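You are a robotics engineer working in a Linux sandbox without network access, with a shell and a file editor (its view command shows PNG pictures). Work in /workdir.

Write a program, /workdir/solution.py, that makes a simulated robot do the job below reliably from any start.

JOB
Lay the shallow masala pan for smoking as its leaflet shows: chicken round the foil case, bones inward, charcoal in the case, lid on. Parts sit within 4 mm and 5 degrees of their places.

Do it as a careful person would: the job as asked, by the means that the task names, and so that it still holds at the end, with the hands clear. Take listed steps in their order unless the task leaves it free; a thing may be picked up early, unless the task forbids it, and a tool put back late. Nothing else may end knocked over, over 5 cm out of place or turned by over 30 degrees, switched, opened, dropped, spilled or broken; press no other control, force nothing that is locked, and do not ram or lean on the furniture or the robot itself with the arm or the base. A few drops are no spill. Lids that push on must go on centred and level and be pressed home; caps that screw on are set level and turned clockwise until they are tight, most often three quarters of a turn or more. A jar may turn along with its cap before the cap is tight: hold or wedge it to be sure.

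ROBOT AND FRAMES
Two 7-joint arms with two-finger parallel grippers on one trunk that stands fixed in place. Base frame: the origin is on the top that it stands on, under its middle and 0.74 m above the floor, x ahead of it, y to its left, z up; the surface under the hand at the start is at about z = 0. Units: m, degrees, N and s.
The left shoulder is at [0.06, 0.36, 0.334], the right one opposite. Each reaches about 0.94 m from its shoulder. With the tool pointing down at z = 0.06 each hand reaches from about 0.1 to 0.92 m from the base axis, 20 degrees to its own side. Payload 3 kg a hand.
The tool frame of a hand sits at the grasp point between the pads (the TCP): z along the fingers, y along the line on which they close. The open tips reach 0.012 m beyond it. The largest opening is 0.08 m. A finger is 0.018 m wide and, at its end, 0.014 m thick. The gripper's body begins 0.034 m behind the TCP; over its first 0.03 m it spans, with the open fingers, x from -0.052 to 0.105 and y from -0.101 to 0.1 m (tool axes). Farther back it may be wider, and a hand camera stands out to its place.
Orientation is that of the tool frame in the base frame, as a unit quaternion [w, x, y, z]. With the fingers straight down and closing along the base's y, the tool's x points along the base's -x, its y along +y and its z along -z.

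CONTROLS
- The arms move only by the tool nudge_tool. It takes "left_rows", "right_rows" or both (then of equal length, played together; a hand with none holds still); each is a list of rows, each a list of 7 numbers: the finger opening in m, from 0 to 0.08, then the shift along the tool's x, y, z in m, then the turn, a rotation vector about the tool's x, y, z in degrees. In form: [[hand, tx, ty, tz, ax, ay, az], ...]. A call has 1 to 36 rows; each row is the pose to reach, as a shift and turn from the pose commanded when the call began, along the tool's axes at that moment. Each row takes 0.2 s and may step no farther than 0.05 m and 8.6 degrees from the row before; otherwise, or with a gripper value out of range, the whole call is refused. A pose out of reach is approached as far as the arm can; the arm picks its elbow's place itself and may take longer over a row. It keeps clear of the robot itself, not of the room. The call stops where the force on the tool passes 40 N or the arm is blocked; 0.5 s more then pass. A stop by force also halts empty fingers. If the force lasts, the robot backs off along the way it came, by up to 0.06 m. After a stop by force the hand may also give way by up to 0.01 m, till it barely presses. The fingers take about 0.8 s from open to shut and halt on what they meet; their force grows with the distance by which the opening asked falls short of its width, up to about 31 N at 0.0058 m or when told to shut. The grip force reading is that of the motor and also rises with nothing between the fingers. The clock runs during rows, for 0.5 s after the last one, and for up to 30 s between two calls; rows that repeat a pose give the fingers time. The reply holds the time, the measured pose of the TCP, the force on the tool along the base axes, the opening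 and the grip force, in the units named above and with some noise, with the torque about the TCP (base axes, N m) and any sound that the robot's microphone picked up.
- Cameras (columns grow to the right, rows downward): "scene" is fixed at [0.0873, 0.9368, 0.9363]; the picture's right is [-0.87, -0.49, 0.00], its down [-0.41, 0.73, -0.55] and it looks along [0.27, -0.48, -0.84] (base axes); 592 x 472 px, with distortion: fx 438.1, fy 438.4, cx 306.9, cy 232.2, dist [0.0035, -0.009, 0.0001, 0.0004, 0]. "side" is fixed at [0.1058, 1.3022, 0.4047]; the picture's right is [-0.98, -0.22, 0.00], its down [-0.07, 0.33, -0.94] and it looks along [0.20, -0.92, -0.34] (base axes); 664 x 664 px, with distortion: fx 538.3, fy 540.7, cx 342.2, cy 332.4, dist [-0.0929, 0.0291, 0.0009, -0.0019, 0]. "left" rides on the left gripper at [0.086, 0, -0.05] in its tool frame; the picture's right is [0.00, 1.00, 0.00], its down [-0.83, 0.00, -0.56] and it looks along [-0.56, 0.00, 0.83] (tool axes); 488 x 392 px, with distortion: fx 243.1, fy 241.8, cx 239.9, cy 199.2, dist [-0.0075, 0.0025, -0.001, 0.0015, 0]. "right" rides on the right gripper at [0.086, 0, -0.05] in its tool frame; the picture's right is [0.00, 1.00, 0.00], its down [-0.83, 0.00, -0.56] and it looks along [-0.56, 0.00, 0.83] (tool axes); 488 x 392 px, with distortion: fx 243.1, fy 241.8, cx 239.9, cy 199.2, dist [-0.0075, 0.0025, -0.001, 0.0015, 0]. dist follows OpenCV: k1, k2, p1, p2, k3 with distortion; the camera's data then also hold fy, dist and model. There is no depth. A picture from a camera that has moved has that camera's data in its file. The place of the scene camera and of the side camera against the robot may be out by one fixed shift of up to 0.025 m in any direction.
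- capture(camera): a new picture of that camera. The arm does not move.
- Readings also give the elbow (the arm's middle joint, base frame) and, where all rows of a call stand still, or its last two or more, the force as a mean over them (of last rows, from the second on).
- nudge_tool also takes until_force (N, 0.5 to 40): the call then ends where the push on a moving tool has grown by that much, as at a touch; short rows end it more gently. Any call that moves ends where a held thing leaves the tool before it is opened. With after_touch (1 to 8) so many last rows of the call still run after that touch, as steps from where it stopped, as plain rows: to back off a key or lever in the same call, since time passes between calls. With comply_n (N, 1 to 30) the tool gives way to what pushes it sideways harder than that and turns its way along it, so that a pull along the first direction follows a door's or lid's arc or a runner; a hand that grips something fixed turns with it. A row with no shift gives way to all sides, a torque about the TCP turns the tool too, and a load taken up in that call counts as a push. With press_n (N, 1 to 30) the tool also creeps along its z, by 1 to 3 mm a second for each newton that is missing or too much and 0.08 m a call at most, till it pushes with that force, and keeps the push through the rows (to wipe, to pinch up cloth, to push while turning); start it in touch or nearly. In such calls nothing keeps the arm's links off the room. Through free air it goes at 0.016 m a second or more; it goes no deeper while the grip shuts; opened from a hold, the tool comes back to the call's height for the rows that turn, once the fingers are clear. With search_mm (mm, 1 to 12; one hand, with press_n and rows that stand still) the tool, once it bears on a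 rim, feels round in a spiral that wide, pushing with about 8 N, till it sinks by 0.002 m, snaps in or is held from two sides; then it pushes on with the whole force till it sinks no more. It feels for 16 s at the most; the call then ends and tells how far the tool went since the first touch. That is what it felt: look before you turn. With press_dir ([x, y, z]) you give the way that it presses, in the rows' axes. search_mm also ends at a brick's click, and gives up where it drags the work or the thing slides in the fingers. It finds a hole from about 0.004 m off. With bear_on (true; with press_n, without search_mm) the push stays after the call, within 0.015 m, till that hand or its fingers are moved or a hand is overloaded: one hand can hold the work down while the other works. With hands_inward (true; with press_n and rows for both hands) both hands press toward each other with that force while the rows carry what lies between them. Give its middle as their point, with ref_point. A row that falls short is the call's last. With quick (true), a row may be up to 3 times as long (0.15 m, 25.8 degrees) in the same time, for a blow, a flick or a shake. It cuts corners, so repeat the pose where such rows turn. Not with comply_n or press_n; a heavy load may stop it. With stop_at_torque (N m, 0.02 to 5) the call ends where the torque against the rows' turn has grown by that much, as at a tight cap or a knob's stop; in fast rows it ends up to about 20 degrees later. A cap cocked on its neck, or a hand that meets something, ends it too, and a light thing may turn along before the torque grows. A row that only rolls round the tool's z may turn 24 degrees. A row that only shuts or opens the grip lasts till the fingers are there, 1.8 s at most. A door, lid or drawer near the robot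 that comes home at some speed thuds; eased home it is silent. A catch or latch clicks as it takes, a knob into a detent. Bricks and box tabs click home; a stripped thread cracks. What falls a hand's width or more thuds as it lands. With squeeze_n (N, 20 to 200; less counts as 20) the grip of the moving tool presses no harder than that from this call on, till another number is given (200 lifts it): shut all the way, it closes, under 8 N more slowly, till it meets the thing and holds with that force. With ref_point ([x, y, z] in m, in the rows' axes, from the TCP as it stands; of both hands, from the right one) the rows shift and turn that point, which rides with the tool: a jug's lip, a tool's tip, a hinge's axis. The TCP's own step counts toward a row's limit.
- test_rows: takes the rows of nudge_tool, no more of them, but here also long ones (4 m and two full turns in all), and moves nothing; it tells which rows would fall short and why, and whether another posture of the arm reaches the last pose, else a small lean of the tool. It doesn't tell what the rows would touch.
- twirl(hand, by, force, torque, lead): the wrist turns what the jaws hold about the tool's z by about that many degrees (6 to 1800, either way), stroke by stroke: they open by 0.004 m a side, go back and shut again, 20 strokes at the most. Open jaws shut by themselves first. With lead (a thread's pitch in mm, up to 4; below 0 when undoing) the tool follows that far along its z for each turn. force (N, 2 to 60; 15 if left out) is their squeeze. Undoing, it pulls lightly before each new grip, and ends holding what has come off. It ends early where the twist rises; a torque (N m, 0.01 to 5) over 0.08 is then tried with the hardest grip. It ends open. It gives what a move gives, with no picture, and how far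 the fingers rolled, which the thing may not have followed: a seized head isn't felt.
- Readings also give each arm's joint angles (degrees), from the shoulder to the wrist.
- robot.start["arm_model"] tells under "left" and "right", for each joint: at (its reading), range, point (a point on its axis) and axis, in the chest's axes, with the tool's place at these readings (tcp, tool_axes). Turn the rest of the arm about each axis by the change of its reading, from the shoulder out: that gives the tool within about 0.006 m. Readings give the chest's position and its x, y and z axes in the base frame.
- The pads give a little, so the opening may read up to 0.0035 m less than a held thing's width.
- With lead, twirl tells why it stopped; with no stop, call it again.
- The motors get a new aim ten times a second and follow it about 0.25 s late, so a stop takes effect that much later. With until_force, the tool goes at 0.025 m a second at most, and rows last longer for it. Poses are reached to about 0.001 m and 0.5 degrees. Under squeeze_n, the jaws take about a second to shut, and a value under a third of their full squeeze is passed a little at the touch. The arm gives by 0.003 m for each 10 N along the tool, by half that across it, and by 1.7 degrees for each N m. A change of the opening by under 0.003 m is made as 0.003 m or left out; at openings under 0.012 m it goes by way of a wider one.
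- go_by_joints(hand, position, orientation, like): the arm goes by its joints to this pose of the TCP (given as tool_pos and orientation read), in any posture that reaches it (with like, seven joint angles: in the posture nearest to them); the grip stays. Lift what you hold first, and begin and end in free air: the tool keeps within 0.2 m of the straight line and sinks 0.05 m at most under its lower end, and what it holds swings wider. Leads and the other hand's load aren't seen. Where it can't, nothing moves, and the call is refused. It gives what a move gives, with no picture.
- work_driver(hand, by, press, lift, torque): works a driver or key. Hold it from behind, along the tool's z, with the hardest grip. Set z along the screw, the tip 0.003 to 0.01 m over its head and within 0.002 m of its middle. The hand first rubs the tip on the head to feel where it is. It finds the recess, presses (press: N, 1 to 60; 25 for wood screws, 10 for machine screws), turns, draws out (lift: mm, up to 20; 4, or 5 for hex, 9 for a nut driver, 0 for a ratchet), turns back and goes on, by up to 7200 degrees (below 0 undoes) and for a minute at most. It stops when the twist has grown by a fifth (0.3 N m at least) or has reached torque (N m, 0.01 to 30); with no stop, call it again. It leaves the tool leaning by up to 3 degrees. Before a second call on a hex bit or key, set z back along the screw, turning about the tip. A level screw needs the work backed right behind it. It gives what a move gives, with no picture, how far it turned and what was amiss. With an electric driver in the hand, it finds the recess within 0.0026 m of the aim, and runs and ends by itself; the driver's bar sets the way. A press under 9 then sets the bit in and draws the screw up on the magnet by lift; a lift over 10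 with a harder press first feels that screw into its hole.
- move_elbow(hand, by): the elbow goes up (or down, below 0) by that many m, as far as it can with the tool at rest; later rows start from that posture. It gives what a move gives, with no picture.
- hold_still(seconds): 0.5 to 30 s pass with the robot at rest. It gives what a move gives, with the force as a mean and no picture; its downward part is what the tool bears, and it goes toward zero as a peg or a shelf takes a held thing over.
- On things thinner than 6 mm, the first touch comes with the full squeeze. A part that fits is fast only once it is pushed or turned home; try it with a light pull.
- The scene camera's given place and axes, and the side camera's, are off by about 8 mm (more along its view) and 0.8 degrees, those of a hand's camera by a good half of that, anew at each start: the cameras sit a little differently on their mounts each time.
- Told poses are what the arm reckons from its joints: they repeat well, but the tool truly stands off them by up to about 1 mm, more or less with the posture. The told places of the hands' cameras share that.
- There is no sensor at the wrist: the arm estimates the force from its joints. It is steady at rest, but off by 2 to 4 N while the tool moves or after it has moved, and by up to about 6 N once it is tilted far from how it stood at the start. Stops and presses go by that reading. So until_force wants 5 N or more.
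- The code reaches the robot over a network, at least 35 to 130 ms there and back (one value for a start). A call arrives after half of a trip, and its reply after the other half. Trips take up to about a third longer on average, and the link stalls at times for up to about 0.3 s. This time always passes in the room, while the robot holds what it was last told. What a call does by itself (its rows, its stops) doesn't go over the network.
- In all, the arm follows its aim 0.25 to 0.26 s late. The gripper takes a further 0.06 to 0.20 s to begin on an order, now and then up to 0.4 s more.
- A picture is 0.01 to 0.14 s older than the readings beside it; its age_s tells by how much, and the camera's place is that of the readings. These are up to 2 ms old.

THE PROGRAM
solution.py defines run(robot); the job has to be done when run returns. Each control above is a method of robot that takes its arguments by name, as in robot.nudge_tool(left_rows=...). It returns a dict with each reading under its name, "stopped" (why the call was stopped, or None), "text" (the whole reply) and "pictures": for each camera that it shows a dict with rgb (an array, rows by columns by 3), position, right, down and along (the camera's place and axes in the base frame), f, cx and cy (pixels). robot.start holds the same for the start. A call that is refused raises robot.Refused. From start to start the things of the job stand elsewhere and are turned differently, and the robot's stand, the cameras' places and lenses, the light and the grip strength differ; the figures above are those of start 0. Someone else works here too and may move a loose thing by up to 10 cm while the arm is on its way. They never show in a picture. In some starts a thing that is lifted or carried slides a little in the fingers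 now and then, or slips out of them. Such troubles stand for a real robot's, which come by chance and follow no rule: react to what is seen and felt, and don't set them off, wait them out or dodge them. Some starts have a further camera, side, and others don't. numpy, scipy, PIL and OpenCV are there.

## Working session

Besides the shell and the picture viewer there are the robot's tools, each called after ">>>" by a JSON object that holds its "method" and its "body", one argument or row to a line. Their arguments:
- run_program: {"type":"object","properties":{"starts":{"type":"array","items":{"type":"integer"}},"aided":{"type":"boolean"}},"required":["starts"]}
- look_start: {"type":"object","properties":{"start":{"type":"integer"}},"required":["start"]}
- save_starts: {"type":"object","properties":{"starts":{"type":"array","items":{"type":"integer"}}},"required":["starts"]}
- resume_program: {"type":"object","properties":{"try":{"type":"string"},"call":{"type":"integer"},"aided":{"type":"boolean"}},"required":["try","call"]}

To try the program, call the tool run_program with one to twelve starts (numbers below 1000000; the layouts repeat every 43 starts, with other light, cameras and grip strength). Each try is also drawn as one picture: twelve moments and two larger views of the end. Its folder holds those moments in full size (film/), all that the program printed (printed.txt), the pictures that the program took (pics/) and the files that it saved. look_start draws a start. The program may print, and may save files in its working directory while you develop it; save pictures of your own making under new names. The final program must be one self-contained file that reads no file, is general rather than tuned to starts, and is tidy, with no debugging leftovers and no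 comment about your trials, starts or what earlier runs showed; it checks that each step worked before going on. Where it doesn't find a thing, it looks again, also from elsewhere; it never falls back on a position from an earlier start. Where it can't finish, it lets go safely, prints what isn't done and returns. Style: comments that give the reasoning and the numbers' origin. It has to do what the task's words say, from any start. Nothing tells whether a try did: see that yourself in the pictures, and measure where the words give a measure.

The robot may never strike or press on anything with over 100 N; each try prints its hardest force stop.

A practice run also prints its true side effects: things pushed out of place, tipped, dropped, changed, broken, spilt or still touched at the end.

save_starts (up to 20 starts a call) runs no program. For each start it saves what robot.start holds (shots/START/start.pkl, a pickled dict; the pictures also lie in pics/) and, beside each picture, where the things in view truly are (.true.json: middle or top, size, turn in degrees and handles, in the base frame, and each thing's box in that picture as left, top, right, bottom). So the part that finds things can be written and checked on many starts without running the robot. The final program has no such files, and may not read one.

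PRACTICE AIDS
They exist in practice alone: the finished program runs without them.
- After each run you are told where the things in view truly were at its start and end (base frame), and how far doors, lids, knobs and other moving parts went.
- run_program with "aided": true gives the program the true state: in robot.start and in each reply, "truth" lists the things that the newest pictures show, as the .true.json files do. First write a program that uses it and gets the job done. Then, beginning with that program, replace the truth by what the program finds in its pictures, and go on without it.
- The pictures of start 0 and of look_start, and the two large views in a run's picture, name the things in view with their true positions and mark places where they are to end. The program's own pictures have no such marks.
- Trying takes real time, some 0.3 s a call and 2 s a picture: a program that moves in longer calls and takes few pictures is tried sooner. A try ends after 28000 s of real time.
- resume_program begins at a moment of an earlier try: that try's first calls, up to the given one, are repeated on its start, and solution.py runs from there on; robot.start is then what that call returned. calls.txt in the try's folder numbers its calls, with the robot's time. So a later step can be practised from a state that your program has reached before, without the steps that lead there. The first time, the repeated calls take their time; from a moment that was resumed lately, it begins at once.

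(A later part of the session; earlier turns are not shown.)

```bash
cd /workdir && cat src/10_base.py src/20_motion.py
```

```text
"""Lay the masala pan for smoking: foil case, drumsticks, chunks, charcoal, lid.

The left hand does all of it, by its own camera. That camera is first calibrated on the pan's rim,
and each thing is found by matching the outline of its shape to the edges in the pictures. A thing
is looked at on the way down to it and again after it has been set down, and is moved anew till it
is seen in its place. The whole pan is checked before the charcoal goes in, before the lid goes on,
and through the glass afterward.

Lengths are in m and angles in degrees. Poses are in the base frame, places in the pan's.
"""

from collections import namedtuple
from contextlib import suppress
from copy import copy
from functools import cached_property

import cv2
import numpy as np
from scipy import ndimage
from scipy.optimize import least_squares
from scipy.spatial.distance import cdist
from scipy.spatial.transform import Rotation


class Failed(Exception):
    """A step that could not be done."""


class Setback(Failed):
    """A step that went amiss, and that a new look and a new try may mend."""


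class Misjudged(Setback):
    """A closer look has shown that a thing lies otherwise than the move was planned for."""


# ---------------------------------------------------------------- geometry

def rot_z(degrees):
    """Turn(s) about z; an array of angles gives an array of matrices."""
    a = np.radians(degrees)
    c, s, o = np.cos(a), np.sin(a), np.zeros_like(a)
    return np.moveaxis(np.array([[c, -s, o], [s, c, o], [o, o, o + 1]]), (0, 1), (-2, -1))


def rot_y(degrees):
    a = np.radians(degrees)
    c, s, o = np.cos(a), np.sin(a), np.zeros_like(a)
    return np.moveaxis(np.array([[c, o, s], [o, o + 1, o], [-s, o, c]]), (0, 1), (-2, -1))


def rot_x(degrees):
    return rot_z(-90) @ rot_y(degrees) @ rot_z(90)


def rot_vec(radians):
    return cv2.Rodrigues(np.asarray(radians, float))[0]


class Pose:
    """A place p and a turn R. a @ b chains poses; pose(points) carries points."""

    def __init__(self, p=(0, 0, 0), R=np.eye(3)):
        self.p, self.R = np.array(p, float), np.array(R, float)

    def __matmul__(self, other):
        return Pose(self(other.p), self.R @ other.R)

    def __call__(self, points):
        return np.asarray(points) @ self.R.T + self.p

    def inv(self):
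        return Pose(-self.R.T @ self.p, self.R.T)

    def shifted(self, by):
        return Pose(self.p + by, self.R)

    def at_height(self, z):
        return Pose([self.p[0], self.p[1], z], self.R)

    def nudged(self, step):
        """Shifted by step[:3] and turned about its own origin by step[3:] (outer axes)."""
        return Pose(self.p + step[:3], rot_vec(step[3:]) @ self.R)

    def toward(self, other, count):
        """So many even steps along the straight way to another pose."""
        change = np.r_[other.p - self.p, Rotation.from_matrix(other.R @ self.R.T).as_rotvec()]
        return [self.nudged(change * (i + 1) / count) for i in range(count)]

    def gap(self, other):
        """Distance in m and angle in degrees to another pose."""
        angle = Rotation.from_matrix(self.R.T @ other.R).magnitude()
        return float(np.linalg.norm(self.p - other.p)), float(np.degrees(angle))

    @property
    def yaw(self):
        return heading(self.R[:, 0])


def heading(vector):
    return float(np.degrees(np.arctan2(vector[1], vector[0])))


def apart(a, b):
    """The level distance between two points."""
    return float(np.hypot(a[0] - b[0], a[1] - b[1]))


def flat(x, y, z, yaw=0.0):
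    return Pose([x, y, z], rot_z(yaw))


def pointing_down(yaw, lean=0.0):
    """Tool axes with the fingers down and the hand's camera out toward the heading yaw.

    A positive lean tips the hand away from that heading, which lifts the camera.
    """
    return rot_z(yaw) @ rot_y(-lean) @ np.diag([1.0, -1.0, -1.0])


def circle(radius, z, count):
    a = np.linspace(0, 2 * np.pi, count, endpoint=False)
    return np.c_[radius * np.cos(a), radius * np.sin(a), np.full(count, z)]


def segment_distance(points, a, b):
    """Distance of points (..., n, 3) from the segment(s) a-b (..., 3)."""
    a, b = np.asarray(a, float)[..., None, :], np.asarray(b, float)[..., None, :]
    t = ((points - a) * (b - a)).sum(-1) / ((b - a) ** 2).sum(-1)
    return np.linalg.norm(points - a - np.clip(t, 0, 1)[..., None] * (b - a), axis=-1)


def thinned(points, spacing):
    """One of the points for each cube of that size."""
    return points[np.unique(np.round(points / spacing), axis=0, return_index=True)[1]]


# ---------------------------------------------------------------- the arms

# The chain of start["arm_model"] with all joints at zero: axes alternate between z and y.
UPPER_ARM = np.array([0.0825, 0.0, 0.316])
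FOREARM = np.array([-0.0825, 0.0, 0.384])
WRIST_TO_TCP = np.array([-0.088, 0.0, 0.207])
CAMERA_AT = np.array([0.086, 0.0, -0.05])
TIP_REACH, FINGER_HALF_WIDTH, FINGER_THICKNESS = 0.012, 0.009, 0.014
TRAVEL_GAP = 0.012      # kept from everything on a way by joints
MOST_ROWS = 36
NO_LOAD = np.zeros((0, 4))
WALL_X = 0.735          # where the top meets the wall behind it


def hand_balls(opening):
    """The hand as balls (x, y, z, radius) in the tool frame, from its given spans and from feeling its edges."""
    balls = []
    for side in (-1, 1):
        y = side * (opening / 2 + FINGER_THICKNESS / 2)
        balls += [(x, y, 0.005, 0.007) for x in (-0.003, 0.003)]
        balls += [(0, y + side * 0.001, -0.008, 0.009), (0, y + side * 0.005, -0.024, 0.011)]
    balls += [(x, y, -0.042, 0.0075) for x in (-0.0124, 0.0124) for y in np.linspace(-0.0905, 0.0905, 13)]
    balls += [(0, y, -0.072, 0.029) for y in np.linspace(-0.074, 0.074, 7)]
    balls += [(-0.036, 0, -0.066, 0.017), (-0.036, 0, -0.09, 0.017),      # cable plug
              (-0.047, 0, -0.051, 0.007),
              (0.086, 0, -0.054, 0.022), (0.055, 0, -0.075, 0.012),       # camera and its stalk
              (0, 0, -0.13, 0.046), (0, 0.065, -0.128, 0.032), (0, -0.03, -0.128, 0.03),
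              (0, 0, -0.18, 0.05), (0, 0, -0.225, 0.052)]                 # flange and last joint
    return np.array(balls)


class Arm:
    """One arm: its kinematics, its ways through the room and the calls that move it."""

    def __init__(self, robot, side, room):
        self.robot, self.side, self.room = robot, side, room
        model = robot.start["arm_model"][side]
        self.limits = np.array(model["range"], float)
        self.shoulder = np.array(robot.start["chest position"]) + model["point"][0]
        self.sense = np.sign(model["axis"][0][2])    # the left arm's z joints count backward
        self.load = NO_LOAD                          # balls round what the hand holds
        self.held_width = 0.0                        # how wide that was between the pads
        self.random = np.random.default_rng(0)
        self.reply = robot.start
        self.opening = min(self.width, 0.08)         # the commanded opening

    # -- readings

    @property
    def pose(self):
        w, x, y, z = self.reply[self.side + "_orientation"]
        return Pose(self.reply[self.side + "_tool_pos"], Rotation.from_quat([x, y, z, w]).as_matrix())

    @property
    def joints(self):
        return np.array(self.reply[self.side + "_joint angles"], float)

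    @property
    def width(self):
        return float(self.reply[self.side + "_grip_width"])

    def note(self, reply):
        """Take in a reply. The fingers keep squeezing, so they close up if the load is gone."""
        self.reply = reply
        if len(self.load) and self.width < self.held_width - 0.012:
            self.load = NO_LOAD
            raise Setback("it has slipped out of the fingers")

    # -- kinematics

    def frames(self, q):
        """TCP, tool axes, elbow and wrist for joint angles (n, 7)."""
        upper = rot_z(self.sense * q[:, 0]) @ rot_y(q[:, 1]) @ rot_z(self.sense * q[:, 2])
        fore = upper @ rot_y(q[:, 3])
        hand = fore @ rot_z(self.sense * q[:, 4]) @ rot_y(q[:, 5])
        elbow = self.shoulder + upper @ UPPER_ARM
        wrist = elbow + fore @ FOREARM
        return wrist + hand @ WRIST_TO_TCP, hand @ rot_z(self.sense * q[:, 6]), elbow, wrist

    def postures(self, pose):
        """All postures for a pose: four for each angle of the last joint, NaN where there is none."""
        q7 = np.arange(self.limits[6, 0] + 2, self.limits[6, 1], 3.0)
        hand = pose.R @ rot_z(-self.sense * q7)
        span = pose.p - hand @ WRIST_TO_TCP - self.shoulder
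        a, b = np.linalg.norm(UPPER_ARM), np.linalg.norm(FOREARM)
        found = []
        with np.errstate(invalid="ignore"):
            # The distance from shoulder to wrist fixes the elbow's bend; the same vector,
            # seen from the forearm and from the hand, then fixes the two wrist joints.
            q4 = np.degrees(np.arccos(((span ** 2).sum(1) - a * a - b * b) / (2 * a * b))
                            + np.arctan2(UPPER_ARM[0], UPPER_ARM[2]) - np.arctan2(FOREARM[0], FOREARM[2]))
            in_fore = rot_y(-q4) @ UPPER_ARM + FOREARM
            in_hand = np.einsum("nij,ni->nj", hand, span)
            for wrist_way in (1, -1):
                q6 = np.degrees(wrist_way * np.arccos(in_fore[:, 2] / np.hypot(in_hand[:, 0], in_hand[:, 2]))
                                - np.arctan2(in_hand[:, 0], in_hand[:, 2]))
                bent = np.einsum("nij,nj->ni", rot_y(q6), in_hand)
                q5 = np.degrees(np.arctan2(0, in_fore[:, 0]) - np.arctan2(bent[:, 1], bent[:, 0]))
                upper = hand @ rot_y(-q6) @ rot_z(-q5) @ rot_y(-q4)
                for way in (1, -1):
                    q1 = np.degrees(np.arctan2(way * upper[:, 1, 2], way * upper[:, 0, 2]))
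                    q2 = way * np.degrees(np.arccos(upper[:, 2, 2]))
                    q3 = np.degrees(np.arctan2(way * upper[:, 2, 1], -way * upper[:, 2, 0]))
                    found.append(np.c_[self.sense * q1, q2, self.sense * q3, q4, self.sense * q5, q6, q7])
        middle = self.limits.mean(1)
        return (np.vstack(found) - middle + 180) % 360 - 180 + middle

    def slack(self, q):
        """Degrees to the nearest joint limit."""
        return np.nan_to_num(np.minimum(q - self.limits[:, 0], self.limits[:, 1] - q).min(-1), nan=-1.0)

    # -- clearance

    def balls(self, q, hand):
        """Centres (n, m, 3) and radii of the hand's balls and of those round forearm and upper arm."""
        tcp, axes, elbow, wrist = self.frames(q)
        joint7 = tcp - axes[:, :, 2] * WRIST_TO_TCP[2]
        links = [(wrist + joint7) / 2] + [wrist + (elbow - wrist) * t for t in (0, 0.15, 0.3, 0.5, 0.75, 1)]
        links.append((elbow + self.shoulder) / 2)
        centres = np.concatenate([tcp[:, None] + np.einsum("nij,mj->nmi", axes, hand[:, :3]),
                                  np.stack(links, 1)], 1)
        # The wrist and the forearm's lower part bulge to one side, hence their larger balls.
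        return centres, np.r_[hand[:, 3], 0.06, 0.085, 0.09, 0.075, 0.075, 0.08, 0.11, 0.08]

    def clearance(self, q, load=None, reaching=False):
        """The least gap of each posture to the room, the other arm and this arm itself.

        The links are to stay above the loose things, and so is the hand unless it is reaching for one.
        """
        hand = np.vstack([self.load if load is None else load, hand_balls(0.08)])
        centres, radii = self.balls(q, hand)
        floors = np.where((np.arange(len(radii)) < len(hand)) & reaching, -1.0, self.room.floor(centres))
        gaps = np.minimum(self.room.distance(centres), centres[..., 2] - floors) - radii
        other = self.room.arms["right" if self.side == "left" else "left"]
        theirs, their_radii = other.balls(other.joints[None], hand_balls(0.08))
        big = their_radii > 0.019
        between = cdist(centres.reshape(-1, 3), theirs[0, big]) - their_radii[big]
        gaps = np.minimum(gaps, between.min(1).reshape(gaps.shape) - radii - 0.02)
        gaps = np.minimum(gaps, segment_distance(centres, other.shoulder * [1, 1, 0], other.shoulder) - 0.13 - radii)

        # Against itself only the hand and the wrist count: the joint limits part the rest.
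        outer, outer_radii = centres[:, :-6], radii[:-6]
        cross = rot_z(self.sense * q[:, 0]) @ np.array([0, 0.065, 0])
        foot = self.shoulder * [1, 1, 0.1]
        _, _, elbow, wrist = self.frames(q)
        own = np.minimum.reduce([
            segment_distance(outer, self.shoulder * [1, 1, 0], self.shoulder) - 0.075,
            segment_distance(outer, foot - [0.01, 0, 0], foot - [0.08, 0, 0]) - 0.10,
            segment_distance(outer, self.shoulder - cross, self.shoulder + cross) - 0.07,
            segment_distance(outer, np.broadcast_to(self.shoulder, elbow.shape), elbow) - 0.07]) - outer_radii
        palm = len(hand) - 2
        folded = segment_distance(centres[:, :palm], elbow, wrist + (elbow - wrist) * 0.2) - 0.07 - radii[:palm]
        return np.minimum.reduce([gaps.min(1), own.min(1), folded.min(1)])

    # -- planning

    def options(self, stroke, load=None):
        """Postures at stroke[0] from which the arm can follow the stroke's poses, with their costs.

        Near its own column the arm has little slack, and no one posture reaches all of
        the pan; so each stroke gets the posture that keeps farthest from the limits.
        """
        poses = [stroke[0]]
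        for a, b in zip(stroke, stroke[1:]):
            poses += a.toward(b, int(np.ceil(a.gap(b)[0] / 0.03 + 1e-6)))
        after = None
        for i, pose in reversed(list(enumerate(poses))):
            q = self.postures(pose)
            q = q[self.slack(q) > 1.5]
            if len(q) and i == 0:
                q = q[self.clearance(q, load) > TRAVEL_GAP]
            gaps = self.clearance(q, NO_LOAD, reaching=True) if len(q) else np.zeros(0)
            # Slack beyond 15 degrees gains nothing; an elbow swung far to the side is awkward;
            # and the robot may refuse to come within 0.03 of itself.
            cost = (12 * np.maximum(0, 15 - self.slack(q)) + 2 * np.maximum(0, np.abs(q[:, 1]) - 55)
                    + np.where(gaps > 0.002, 4000 * np.maximum(0, 0.03 - gaps), np.inf))
            if after is not None:
                swing = np.abs(q[:, None] - after[0]).max(-1)
                onward = np.maximum(after[1], cost[:, None]) + np.where(swing < 22, swing ** 2 / 10, np.inf)
                cost = onward.min(1, initial=np.inf)
            after = q[np.isfinite(cost)], cost[np.isfinite(cost)]
        return after

    def effort(self, stroke, load=None):
        """How awkward a stroke is at best; infinite if the arm can't do it."""
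        return self.options(stroke, load)[1].min(initial=np.inf)

    def way_is_free(self, a, b, gap):
        q = np.linspace(a, b, int(np.abs(b - a).max() / 2.5) + 2)
        if self.clearance(q[::4]).min() < gap or self.clearance(q).min() < gap:
            return False
        # What is carried stays within 60 degrees of hanging straight down.
        return not len(self.load) or self.frames(q)[1][:, 2, 2].max() < -np.cos(np.radians(60))

    def plan(self, goal):
        """A free way in joint space: two random trees grown toward each other, then shortened."""
        start = self.joints
        gap = min(TRAVEL_GAP, self.clearance(np.array([start, goal])).min() - 0.002)
        way = [start, goal] if self.way_is_free(start, goal, gap) else None
        trees = [[[start]], [[goal]]]
        for turn in range(0 if way else 600):
            sample = start + (goal - start) * self.random.random() + self.random.normal(0, 12 + turn / 8, 7)
            sample = np.clip(sample, self.limits[:, 0] + 10, self.limits[:, 1] - 10)
            if self.clearance(sample[None])[0] < TRAVEL_GAP:
                continue
            joined = []
            for tree in trees:
                branch = min(tree, key=lambda b: np.abs(b[-1] - sample).sum())
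                if self.way_is_free(branch[-1], sample, gap):
                    tree.append(branch + [sample])
                    joined.append(branch)
            if len(joined) == 2:
                way = joined[0] + [sample] + joined[1][::-1]
                break
        i = 0
        while way and i + 2 < len(way):
            if self.way_is_free(way[i], way[i + 2], gap):
                del way[i + 1]
            else:
                i += 1
        return way

    # -- moving

    def travel(self, stroke):
        """Go by joints to stroke[0], in a posture from which the arm can follow the whole stroke."""
        distance, angle = self.pose.gap(stroke[0])
        if distance < 0.02 and angle < 15 and self.can_follow(stroke) and self.move(stroke[0]):
            return
        postures, cost = self.options(stroke)
        for _ in range(8):
            if not np.isfinite(cost).any():
                break
            goal = postures[np.argmin(cost + 0.35 * np.abs(postures - self.joints).sum(1))]
            alike = np.abs(postures - goal).max(1) < 30
            way = self.plan(goal)
            if way and not self.follow(way):
                cost[alike] += 40
                continue
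            if way and self.move(stroke[0]) and (len(stroke) == 1 or self.can_follow(stroke[1:])):
                return
            cost[alike] = np.inf
        raise Setback("the %s arm finds no way to %s" % (self.side, stroke[-1].p.round(3)))

    def revisit(self, pose, joints):
        """Go back to a pose in the same posture, where the arm errs as it did; another may differ by 3 mm."""
        way = self.plan(joints)
        if not (way and self.follow(way) and self.move(pose)):
            self.travel([pose])

    def follow(self, way):
        """Follow a way in joint space; False if the arm has left it.

        go_by_joints picks its own way on a long move, so it is led in short legs. Where it
        refuses a leg, rows take the hand along the same line and the arm places the elbow.
        """
        legs = [way[0]]
        for a, b in zip(way, way[1:]):
            legs += list(np.linspace(a, b, int(np.ceil(np.abs(b - a).max() / 35 + 1e-6)) + 1)[1:])
        for a, b in zip(legs, legs[1:]):
            if np.abs(self.joints - a).max() > 25:
                return False
            poses = [Pose(p, R) for p, R in zip(*self.frames(np.linspace(a, b, 4)[1:])[:2])]
            x, y, z, w = Rotation.from_matrix(poses[-1].R).as_quat().tolist()
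            try:
                self.note(self.robot.go_by_joints(hand=self.side, position=poses[-1].p.tolist(),
                                                  orientation=[w, x, y, z], like=b.tolist()))
            except self.robot.Refused:
                if not self.move(*poses):
                    return False
            if self.reply["stopped"]:
                return False
        return True

    def steps(self, poses, step):
        """Even steps along straight lines from the tool's pose through the given ones."""
        steps = []
        for a, b in zip([self.pose, *poses], poses):
            distance, angle = a.gap(b)
            steps += a.toward(b, int(max(1, np.ceil(distance / step), np.ceil(angle / 7))))
        return steps

    def rows(self, steps):
        """Counted from the measured pose, rows also make up for what the arm lags behind its aim."""
        rows = [self.pose.inv() @ step for step in steps]
        return {self.side + "_rows": [[self.opening, *row.p.tolist(),
                                       *Rotation.from_matrix(row.R).as_rotvec(degrees=True).tolist()] for row in rows]}

    def can_follow(self, poses):
        reply = self.robot.test_rows(**self.rows(self.steps(poses, 0.03)[:MOST_ROWS]))
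        return "every row is in reach" in reply["text"]

    def move(self, *poses, step=0.03, **limits):
        """Move in straight lines; False if the tool was stopped or fell short."""
        steps = self.steps(poses, step)
        for first in range(0, len(steps), MOST_ROWS):
            part = steps[first:first + MOST_ROWS]
            self.note(self.robot.nudge_tool(**self.rows(part), **limits))
            distance, angle = self.pose.gap(part[-1])
            if self.reply["stopped"] or distance > 0.006 or angle > 3:
                return False
        return True

    def set_grip(self, opening, **limits):
        self.opening = float(np.clip(opening, 0.0, 0.08))
        self.reply = self.robot.nudge_tool(**{self.side + "_rows": [[self.opening] + [0.0] * 6] * 2}, **limits)


def leaflet_distance(points):
    """A leaflet is a wedge behind its lower edge: 0.42 wide, 0.265 high, leaning back by 30 degrees."""
    x, y, z = np.moveaxis(points, -1, 0)
    outside = np.stack([0.5 * z - 0.866 * x, np.abs(y) - 0.21, z - 0.265])
    return np.linalg.norm(np.maximum(outside, 0), axis=0) + np.minimum(outside.max(0), 0)


class Room:
    """What the arms must keep clear of, beyond the top and the loose things on it."""

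    def __init__(self, robot):
        self.arms = {side: Arm(robot, side, self) for side in ("left", "right")}
        self.leaflets = []
        self.covered = None     # the pan, while the lid may be on it

    def floor(self, points):
        """The height that no loose thing passes: the pan's rim is 0.075 high, the lid's knob on it 0.125."""
        off = np.linalg.norm((points - self.covered.pose.p)[..., :2], axis=-1) if self.covered else 1.0
        return np.maximum(0.08, 0.14 - 0.45 * off)

    def distance(self, points):
        x, z = points[..., 0], points[..., 2]
        # The switch stands 0.015 out of the wall, from 0.38 up.
        gaps = WALL_X - x - 0.015 * (z > 0.33)
        # The mast rises from a clamp between the arms and leans back.
        gaps = np.minimum(gaps, segment_distance(points, [0, 0, 0], [-0.15, 0, 1.0]) - 0.09)
        # Until the leaflets have been seen, one may stand anywhere along the wall.
        seen = [leaflet.inv()(points) for leaflet in self.leaflets]
        return np.minimum.reduce([gaps, *map(leaflet_distance, seen or [points * [1, 0, 1] - [0.51, 0, 0]])])

    def hides(self, point, camera):
        """Whether a leaflet stands between the two."""
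        sight = np.linspace(camera, point, 100)
        return any(leaflet_distance(leaflet.inv()(sight)).min() < 0 for leaflet in self.leaflets)
```

```bash
cd /workdir && cat src/40_things.py src/41_eyes.py
```

```text
# ---------------------------------------------------------------- the things

MASALA, TRAY_FLOOR, CASE_FLOOR = 0.008, 0.004, 0.003    # how high they lift what lies on them

HALF_TURNS = (rot_x(180), rot_y(180), rot_z(180))

Grip = namedtuple("Grip", "pose width")     # the tool in the thing's frame; the width between the pads


def resting(shape, turns):
    """The shape turned in each of these ways, with its lowest point at z = 0."""
    return [Pose([0, 0, -(shape.points @ R[2]).min()], R) for R in turns]


class Thing:
    """A loose thing, and where it was last seen."""

    rests = [Pose()]    # the ways in which it may lie on a level surface
    usual = 1           # so many of them come about unless it is dropped
    turn = 0            # degrees between the headings to try in a search; 0 for a round thing
    spacing = 0.004     # and m between the places
    widths = ()         # between the pads, along its x, y and z
    bulk = (0, 0, 0)    # where it is thickest
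    likenesses = ()     # turns after which it looks much the same from afar
    tipped = False      # whether it leans off the pose that is noted for it

    def __init__(self):
        self.pose = None

    @property
    def points(self):
        return self.pose(self.shape.points)

    @property
    def upright(self):
        return self.pose.R[2, 2] > 0.9

    @property
    def rest(self):
        """The way in which it lies now, as in rests."""
        return Pose([0, 0, self.pose.p[2] - self.points[:, 2].min()], rot_z(-self.pose.yaw) @ self.pose.R)

    def sweep(self, picture, middle, reach, rests=None):
        return sweep(self.shape, picture, middle, reach, rests or self.rests[:self.usual], self.turn, self.spacing)

    def hints(self, picture, middle):
        """Where it may be in a picture from afar: scores and poses."""
        return self.sweep(picture, middle, 0.5)

    def looks_right(self, picture, pose):
        return True

    def ways(self, shift, degrees):
        """The ways in which it may be off where it is."""
        return sliding(shift, degrees * bool(self.turn))

    def fit(self, pictures, guess, shift, degrees):
        """The best match near a pose, and the pose for it."""
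        match, pose = self.shape.fit(pictures, guess, self.ways(shift, degrees))
        # It may have been moved between the pictures, so each of them has to show it.
        return match * all(self.shape.match([picture], pose)[0] > 0.5 * match - 0.15 for picture in pictures), pose

    def grips(self):
        """The grips by which it can be laid in its place."""
        return []

    def plain_grips(self, twist):
        """Grips across each of its level axes, or so many degrees askew; the finger tips stay 5 or 10 mm up."""
        middle, bottom = self.pose(self.bulk)[:2], self.points[:, 2].min()
        return [Grip(self.pose.inv() @ Pose([*middle, bottom + z], pointing_down(heading(axis) + side + twist, lean)),
                     width + 0.018 * abs(np.sin(np.radians(twist))))        # askew, the pads meet it by their edges
                for z, leans in ((0.0185, (0, 20, -20, 35, -35, 50, -50)), (0.0235, (45, -45))) for lean in leans
                for axis, width in zip(self.pose.R.T, self.widths) if abs(axis[2]) < 0.5 and width < 0.07
                for side in (90, -90)]

    def turning_up(self):
        """A grip for a quarter turn that brings its top up (or sideways first), and how it then rests.

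        The hand leans over the end that goes up, so that it is clear of the surface before and after.
        """
        rising = self.pose.R[:, 2] if self.pose.R[2, 2] > -0.5 else self.pose.R[:, 0]
        frame = flat(*self.pose.p, heading(rising))
        length, _, height = frame.inv()(self.points).max(0)
        tool = frame @ Pose([length - 0.006, 0, height - 0.0055], pointing_down(180, 54))
        width = self.widths[np.argmax(np.abs(frame.R[:, 1] @ self.pose.R))]
        turned = rot_y(np.degrees(np.arcsin(rising[2])) - 90) @ frame.R.T @ self.pose.R
        return Grip(self.pose.inv() @ tool, width), resting(self.shape, [turned])[0]


class Pan(Thing):
    name, shape = "pan", RIM

    @property
    def points(self):
        return self.pose(np.vstack([RIM.points, circle(0.127, 0.075, 150), HANDLES.points]))

    def holds(self, point):
        return apart(point, self.pose.p) < RIM_RADIUS

    def hides(self, point, camera):
        """The share of a point's surroundings that its wall hides from a camera."""
        sight = np.linspace(point + circle(0.025, 0, 8), camera, 100)
        inside = np.linalg.norm((sight - self.pose.p)[..., :2], axis=2) < RIM_RADIUS + 0.003
        crossing = (inside != inside[0]) & (sight[..., 2] < RIM_HEIGHT)
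        return np.mean(crossing.any(0) & (inside[0] == self.holds(point)))


class Tray(Thing):
    name, shape, turn, spacing = "tray", TRAY, 6, 0.012

    def holds(self, point):
        return (np.abs(self.pose.inv()(point)[:2]) < TRAY.points[:, :2].max(0)).all()


class Lid(Thing):
    name, shape, play = "lid", LID, 0.014

    @property
    def points(self):
        return self.pose(np.vstack([LID.points, circle(0.07, 0.03, 60)]))      # with the glass dome

    def looks_right(self, picture, pose):
        # The pan's rim may pass for its ring; but the knob matches from 0.85 up, and what lies in the pan far less.
        return KNOB.fit([picture], pose, sliding(0.005))[0] > 0.7

    def ways(self, shift, degrees):
        # Off the top it may also hang askew, or sit up on the pan's rim.
        return np.diag([shift] * 3 + [0.05] * 3)[:5] if self.pose.p[2] > 0.01 else sliding(shift)

    def grips(self):
        # By the knob. Near the arm's own column, the hand has to lean away from it.
        return [Grip(Pose([0, 0, 0.05], pointing_down(yaw, lean)), 0.037) for lean in (25, 0) for yaw in HEADINGS]


class Case(Thing):
    name, shape, play = "foil case", CASE, 0.012

    def grips(self):
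        # High on its flared wall; among the chicken, only the finger tips reach down to its rim.
        return [Grip(Pose([0, 0, z], pointing_down(yaw, lean)), 0.062)
                for z, lean in ((0.024, 0), (0.026, 20), (0.026, -20), (0.026, 35), (0.026, 45), (0.032, 0))
                for yaw in HEADINGS]


class Chicken(Thing):
    turn = 15

    def hints(self, picture, middle):
        return []


class Drumstick(Chicken):
    name, shape, play = "drumstick", DRUMSTICK, 0.008
    rests = [Pose([0, 0, 0.0155])]
    widths, bulk = (0.078, 0.033, 0.031), (0.016, 0, 0)

    def grips(self):
        # Upright, the gripper's body would meet the pan's rim, so the hand leans toward the pan's
        # middle and clears the rim by 5 mm. The pads lie on the one straight stretch of the meat and
        # reach below its widest line, 1.5 mm short of the floor; elsewhere the wet taper squeezes out.
        return [Grip(Pose([x, 0, 0.001], pointing_down(0, lean)), 0.029) for x, lean in ((-0.003, 42), (-0.004, 35))]


class Chunk(Chicken):
    name, shape, play = "chunk", CHUNK, 0.006
    rests = resting(CHUNK, [np.eye(3), rot_x(180), rot_x(90), rot_x(-90), rot_y(90), rot_y(-90)])
    widths, likenesses = (0.047, 0.037, 0.031), HALF_TURNS

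    def grips(self):
        # As for a drumstick; it lies farther out, so it is held nearer to its inner end.
        # The high grip is for where its neighbours leave the fingers no room.
        return [Grip(Pose([x, 0, z], pointing_down(0, lean)), 0.037)
                for x, z, lean in ((-0.008, 0.005, 42), (-0.010, 0.005, 35), (-0.008, 0.011, 42))]


class Charcoal(Thing):
    name, shape, play, turn = "charcoal", CHARCOAL, 0.009, 15
    # Its foot is uneven: it stands either plumb or tipped by 7 degrees toward TIPS.
    TIPS = np.array([0.75, -0.66, 0.0])
    rests = resting(CHARCOAL, [rot_x(92), np.eye(3), rot_x(-90), rot_y(90), rot_y(-90), rot_x(180)])
    usual = 2
    widths, likenesses = (0.0265, 0.023, 0.034), HALF_TURNS

    def hints(self, picture, middle):
        return dark_spots(picture, middle + [0, 0, 0.015], 0.5)

    def looks_right(self, picture, pose):
        brightness = picture.rgb.max(2)
        return np.median(picture.at(brightness, pose(0.6 * CHARCOAL.points))) < 0.6 * np.median(brightness)

    def fit(self, pictures, guess, shift, degrees):
        """Also tells whether it is tipped; the pose is always the plumb one."""
        if not self.upright:
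            return super().fit(pictures, guess, shift, degrees)
        fits = []
        for lean in (-2, 0, 7):
            rock = Pose([0, 0, -0.017], rot_vec(np.radians(lean) * np.cross([0, 0, 1], self.TIPS))) @ Pose([0, 0, 0.017])
            match, pose = super().fit(pictures, guess @ rock, shift, degrees)
            fits.append((match, pose @ rock.inv()))
        # The ratio of these two matches is under 0.86 when it is plumb and over 0.96 when it is tipped.
        self.tipped = fits[2][0] > 0.92 * fits[0][0]
        return fits[2 if self.tipped else 1]

    def grips(self):
        # By its top 4 mm: lower down, the finger tips would drag the case along by its rim. Over
        # the middle of the pan, the arm has room only if the hand leans away from it.
        return [Grip(Pose([0.002, 0, z], pointing_down(180, lean)), 0.023) for z, lean in ((0.025, 14), (0.0257, 22))]


def around(degrees, radius, rest):
    return flat(0, 0, MASALA, degrees) @ Pose([radius, 0, 0]) @ rest


# The leaflet's steps, with the places in its drawing from above (the pan's handles lie along x).
STEPS = ([(Case, Pose([0, 0, MASALA]))]
         + [(Drumstick, around(degrees, 0.0757, Drumstick.rests[0])) for degrees in (10, 130, 250, 50, 170, 290)]
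         + [(Chunk, around(degrees, 0.084, Chunk.rests[0])) for degrees in (90, 210, 330)]
         + [(Charcoal, Pose([0, 0, MASALA + CASE_FLOOR]) @ Charcoal.rests[1])])
LID_SEAT = Pose([0, 0, 0.067])


# ---------------------------------------------------------------- looking

HEADINGS = (180, 135, 225, 90, 270, 45, 315, 0)     # of the hand's camera; toward the robot is easiest
OVERVIEWS = ((0.40, 0.30, 0.62), (0.38, 0.70, 0.55), (0.38, -0.10, 0.55))      # places of the camera
FAR = 0.33              # from here a picture shows 0.2 all round, twice as far as a thing may be moved
# The least match of a thing where it is expected, and where it is not. Chicken on masala
# matches from 0.55 up and bare masala below 0.4; all else stands out more.
SEEN, FOUND = 0.5, 0.8


def easiest(choices, cost, enough=40):
    """The first choice that costs little enough, else the cheapest, and its cost; None if all are impossible."""
    best, least = None, np.inf
    for choice in choices:
        price = cost(choice)
        if price < least:
            best, least = choice, price
        if least < enough:
            break
    return best, least


def viewing(camera, yaw, elevation):
    """The tool pose that has the camera at a place, looking down so steeply away from the heading yaw."""
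    axes = pointing_down(yaw, elevation - 56)       # the camera looks in toward the fingers by 34 degrees
    return Pose(camera - axes @ CAMERA_AT, axes)


class Scene:
    """The things of the job, found and followed with the camera on the working hand."""

    def __init__(self, robot, arm):
        self.robot, self.arm = robot, arm
        self.mount = Pose()
        self.pan, self.tray, self.lid, self.case, self.charcoal = Pan(), Tray(), Lid(), Case(), Charcoal()
        self.chicken = [Drumstick() for _ in range(6)] + [Chunk() for _ in range(3)]
        self.things = [self.pan, self.tray, self.lid, self.case, self.charcoal, *self.chicken]

    # -- what lies where

    def others(self, thing):
        return [other for other in self.things if other is not thing and other.pose is not None]

    def base(self, thing, point):
        """The pan or the tray, if a thing at this point lies on it."""
        for base in (self.pan, self.tray):
            if base.pose is not None and thing not in (self.pan, self.tray, self.lid) and base.holds(point):
                return base
        return None

    def ground(self, thing, point):
        """The point under this one on which a thing would lie."""
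        z = {self.pan: MASALA, self.tray: TRAY_FLOOR, None: 0.0}[self.base(thing, point)]
        if thing is self.lid and self.pan.holds(point):
            z = LID_SEAT.p[2]
        elif self.case in self.others(thing) and apart(point, self.case.pose.p) < 0.025:
            z += CASE_FLOOR
        return np.array([point[0], point[1], z])

    def put(self, thing, pose):
        """Note a thing's pose; what lies on the pan or the tray goes along with it."""
        for other in [other for other in self.others(thing) if self.base(other, other.pose.p) is thing]:
            other.pose = pose @ thing.pose.inv() @ other.pose
        thing.pose = pose

    def is_free(self, thing, pose, picture):
        """Whether a likeness of the thing is neither a drawing on a leaflet nor (a part of) another thing."""
        small = thing not in (self.pan, self.tray, self.lid)
        if self.arm.room.hides(pose.p, picture.pose.p) or (small and self.pan.hides(pose.p, picture.pose.p) > 0.6):
            return False
        for other in self.others(thing):
            if small:
                taken = {self.pan: 0, self.tray: 0, self.lid: 0.125,
                         self.case: 0.03 * (thing is not self.charcoal)}.get(other, 0.03)
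            else:
                taken = 0.2 * (thing is not self.lid and other in (self.pan, self.tray, self.lid))
            if apart(pose.p, other.pose.p) < taken:
                return False
        return True

    # -- pictures

    def picture(self):
        data = self.robot.capture(camera=self.arm.side)["pictures"][self.arm.side]
        return Picture(data, self.mount, hand_in_view(self.arm.pose, self.arm.width), (self.arm.pose, self.arm.joints))

    def look_at(self, point, distance, elevation=80, headings=HEADINGS):
        """A picture of a point from the first of these sides that has a clear view and is easy to reach."""
        def cost(view):
            return self.arm.effort([view]) + (400 * self.pan.hides(point, view(CAMERA_AT)) if self.pan.pose else 0)
        for slope in elevation + np.array([0, -12, 20, -24, 35]):
            view, _ = easiest([viewing(point + rot_z(yaw) @ rot_y(-slope) @ [distance, 0, 0], yaw, slope)
                               for yaw in headings], cost, 80)
            if view:
                self.arm.travel([view])
                return self.picture()
        raise Setback("there is no view of %s" % np.round(point, 2))

    def look_into_pan(self):
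        """Two pictures from as near as shows the whole rim."""
        return [self.look_at(self.pan.pose.p + [0, 0, 0.025], 0.24, 78, headings)
                for headings in ((180, 150, 210), (90, 270, 60, 300))]

    def overviews(self):
        pictures = []
        for camera in OVERVIEWS:
            self.arm.travel([viewing(camera, 180, 78)])
            pictures.append(self.picture())
        return pictures

    # -- finding

    def calibrate(self):
        """Find the pan and calibrate the camera on its rim; returns the pictures from high above."""
        for _ in range(3):      # the pan may be moved between the pictures
            overviews = self.overviews()
            self.find(self.pan, overviews)
            with suppress(Setback):
                pictures = [self.look_at(self.pan.pose.p + rot_z(yaw) @ [-0.03, 0, RIM_HEIGHT], 0.25, 63,
                                         (yaw, yaw + 25, yaw - 25)) for yaw in (180, 90, 270)]
                self.mount, middle = mount_and_middle(pictures + overviews[:1], self.pan.pose.p)
                for picture in pictures + overviews:
                    picture.pose = picture.told @ self.mount
                self.pan.pose = HANDLES.fit(pictures, flat(*middle, 0, self.pan.pose.yaw), sliding(0, 6))[1]
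                return overviews
        raise Failed("the camera can't be calibrated on the pan")

    def survey(self):
        """Find the leaflets and all the things."""
        overviews = self.calibrate()
        self.arm.room.leaflets = leaflets(overviews)
        for thing in (self.lid, self.case, self.charcoal):
            self.find(thing, overviews)
        picture = self.find(self.tray, overviews)
        self.spot(self.chicken, picture, self.tray.pose.p)
        for piece in self.chicken:
            if piece.pose is None:
                self.find(piece)

    def spot(self, things, picture, middle):
        """Give these things the best matches round a point that no other thing has."""
        kinds = {type(thing): thing for thing in things}.values()
        for _, pose, kind in best_first((match, pose, kind) for kind in kinds
                                        for match, pose in kind.sweep(picture, self.ground(kind, middle), 0.2)
                                        if match > FOUND):
            thing = next((thing for thing in things if type(thing) is type(kind) and thing.pose is None), None)
            if thing and self.is_free(thing, pose, picture) and thing.looks_right(picture, pose):
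                thing.pose = pose

    def places_to_look(self, thing, last, overviews):
        """Where it was; then where it seems to be from high above; then everywhere."""
        if last is not None:
            yield last.p
        hints = best_first((score, pose) for picture in overviews or self.overviews()
                           for score, pose in thing.hints(picture, picture.pose.p * [0.9, 1, 0])
                           if self.is_free(thing, pose, picture))
        yield from [pose.p for _, pose in hints[:4]]
        if self.tray.pose and self.pan.pose:
            yield from [self.tray.pose.p, self.pan.pose.p, *self.pan.pose(circle(0.16, 0, 4))]
        yield from [np.array([x, y, 0]) for y in (0.3, 0.55, 0.05, 0.8, -0.2) for x in (0.52, 0.25)]

    def find(self, thing, overviews=None):
        """Look for a thing till it is found; returns the picture that shows it."""
        last = thing.pose
        if last is not None and self.base(thing, last.p):
            self.find(self.base(thing, last.p))      # that may be what was moved
            last = thing.pose
        for point in self.places_to_look(thing, last, overviews):
            try:
                # Chicken hardly shows on masala: in the pan it takes a nearer look, and a fainter match counts.
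                ground = self.ground(thing, point)
                faint = thing in self.chicken and self.pan.holds(ground)
                picture = self.look_at(ground, 0.25 if faint else FAR)
                likely = [pose for match, pose in thing.sweep(picture, ground, 0.2)
                          if match > (0.4 if faint and self.pan.holds(pose.p) else SEEN)
                          and self.is_free(thing, pose, picture) and thing.looks_right(picture, pose)]
                for pose in likely[:3]:
                    if self.confirm(thing, pose, picture):
                        return picture
            except Setback:
                continue
        raise Failed("the %s is nowhere to be seen" % thing.name)

    def confirm(self, thing, pose, far):
        """Look from nearer and from the side: only the thing itself matches in both pictures."""
        ground = self.ground(thing, pose.p)
        if thing in (self.pan, self.tray, self.lid):
            pictures = [far] if apart(far.pose.p, ground) < 0.09 else [self.look_at(ground, FAR)]
            ways = sliding(0.02, 4 * (thing is self.tray), 0.02 * (thing is self.pan))
            match, pose = thing.shape.fit(pictures, pose, ways)
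            if thing is self.pan:
                pose = flat(*pose.p, thing.pose.yaw if thing.pose else 0)
                pose = HANDLES.fit(pictures, pose, sliding(0, 88), 5)[1].at_height(0)
            elif thing is self.tray:
                # It looks the same turned about: take the heading nearest to the former one.
                pose = min((pose, pose @ flat(0, 0, 0, 180)), key=lambda pose: pose.gap(thing.pose or Pose())[1])
        else:
            near = self.look_at(ground + [0, 0, 0.015], 0.22, 80 if self.pan.holds(ground) else 58)
            fits = []
            for i, rest in enumerate(thing.rests):
                for _, pose in thing.sweep(near, ground, 0.016, [rest])[:1]:
                    match, pose = thing.shape.fit([near, far], pose, sliding(0.003, 5 * bool(thing.turn)))
                    fits.append((match * (1 if i < thing.usual else 0.88), pose))
            match, pose = best_first(fits + [(0, pose)])[0]
        found = match > (SEEN if thing in self.chicken and self.pan.holds(ground) else FOUND)
        if found:
            self.put(thing, pose)
        return found

    def see(self, thing, pictures, shift, degrees):
        """Refine a thing's pose; it must be about where it is thought to be."""
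        match, pose = thing.fit(pictures, thing.pose, shift, degrees)
        if match < SEEN:
            raise Setback("it is not where it was")
        sight = pictures[-1].pose.p - pose.p
        along = rot_z(heading(sight))[:, 0]
        if sight[2] < 1.2 * along @ sight:
            # Seen only from low down, a millimetre of error in height would pass for two along the view.
            pose = pose.shifted(along * (along @ (thing.pose.p - pose.p)))
        elif np.linalg.norm(sight) < 0.16:
            # The camera is calibrated at 0.25; at the fingers' distance, things show 1 mm too near to it.
            pose = pose.shifted(-0.001 * along)
        thing.pose = pose

    def verify(self, thing, pictures):
        """Right side up and from near by, a thing matches at least 8 percent better than its likenesses."""
        if thing.upright and thing.likenesses:
            fits = [thing.shape.fit(pictures, thing.pose @ Pose(R=turn), sliding(0.004, 10))
                    for turn in (np.eye(3), *thing.likenesses)]
            match, pose = best_first(fits)[0]
            if match > 1.08 * fits[0][0]:
                thing.pose = pose
                raise Misjudged("it lies the other way round")

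    def check(self, base, picture, allowed=0.004):
        """Whether the pan or the tray still stands where it did; if not, it is looked for."""
        near, wide = [base.shape.fit([picture], base.pose, sliding(shift)) for shift in (0.0015, 0.008)]
        match, pose = near if near[0] > 0.85 * wide[0] else wide        # a rim has a second edge
        if match > FOUND and apart(pose.p, base.pose.p) < allowed:
            # One picture errs by half a millimetre, so it is weighed against the earlier ones.
            self.put(base, base.pose.shifted(0.4 * (pose.p - base.pose.p)))
            return True
        self.find(base)
        return False

    def see_held_lid(self, picture, expected):
        """The lid's pose in the fingers. It may have slid along the pads and swung about its knob."""
        x, y, z = self.arm.pose.R.T
        swing = np.radians(25) * y
        slides = np.array([[*0.008 * x, 0, 0, 0], [*0.008 * z, 0, 0, 0],
                           [*np.cross(swing, expected.p - self.arm.pose.p), *swing]])
        self.lid.pose = expected
        match, self.lid.pose = best_first(LID.fit([picture], pose, self.lid.ways(0.004, 0))
                                          for pose in (expected, LID.fit([picture], expected, slides)[1]))[0]
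        if match < FOUND:
            raise Setback("it is not where it was in the fingers")

    def has_shifted(self, before):
        """Whether the pan's handles or the chicken have moved since these pictures; the glass lid hides neither."""
        after = []
        for picture in before:
            self.arm.revisit(*picture.stance)
            after.append(self.picture())
        moves, kept = [], []
        for shape, pose in [(HANDLES, self.pan.pose)] + [(piece.shape, piece.pose) for piece in self.chicken]:
            pose = shape.fit(before, pose, sliding(0.004, 4))[1]
            match, now = shape.fit(after, pose, sliding(0.008, 8))
            moves.append(np.linalg.norm(now(shape.points) - pose(shape.points), axis=1).mean())
            kept.append(shape.fit(after, pose, sliding(0.001, 1))[0] / max(match, 0.1))
        # Through the glass one piece may fit some mm off, but hardly better than where it was.
        return moves[0] > 0.002 or np.median(moves) > 0.0015 or min(kept) < 0.55
```

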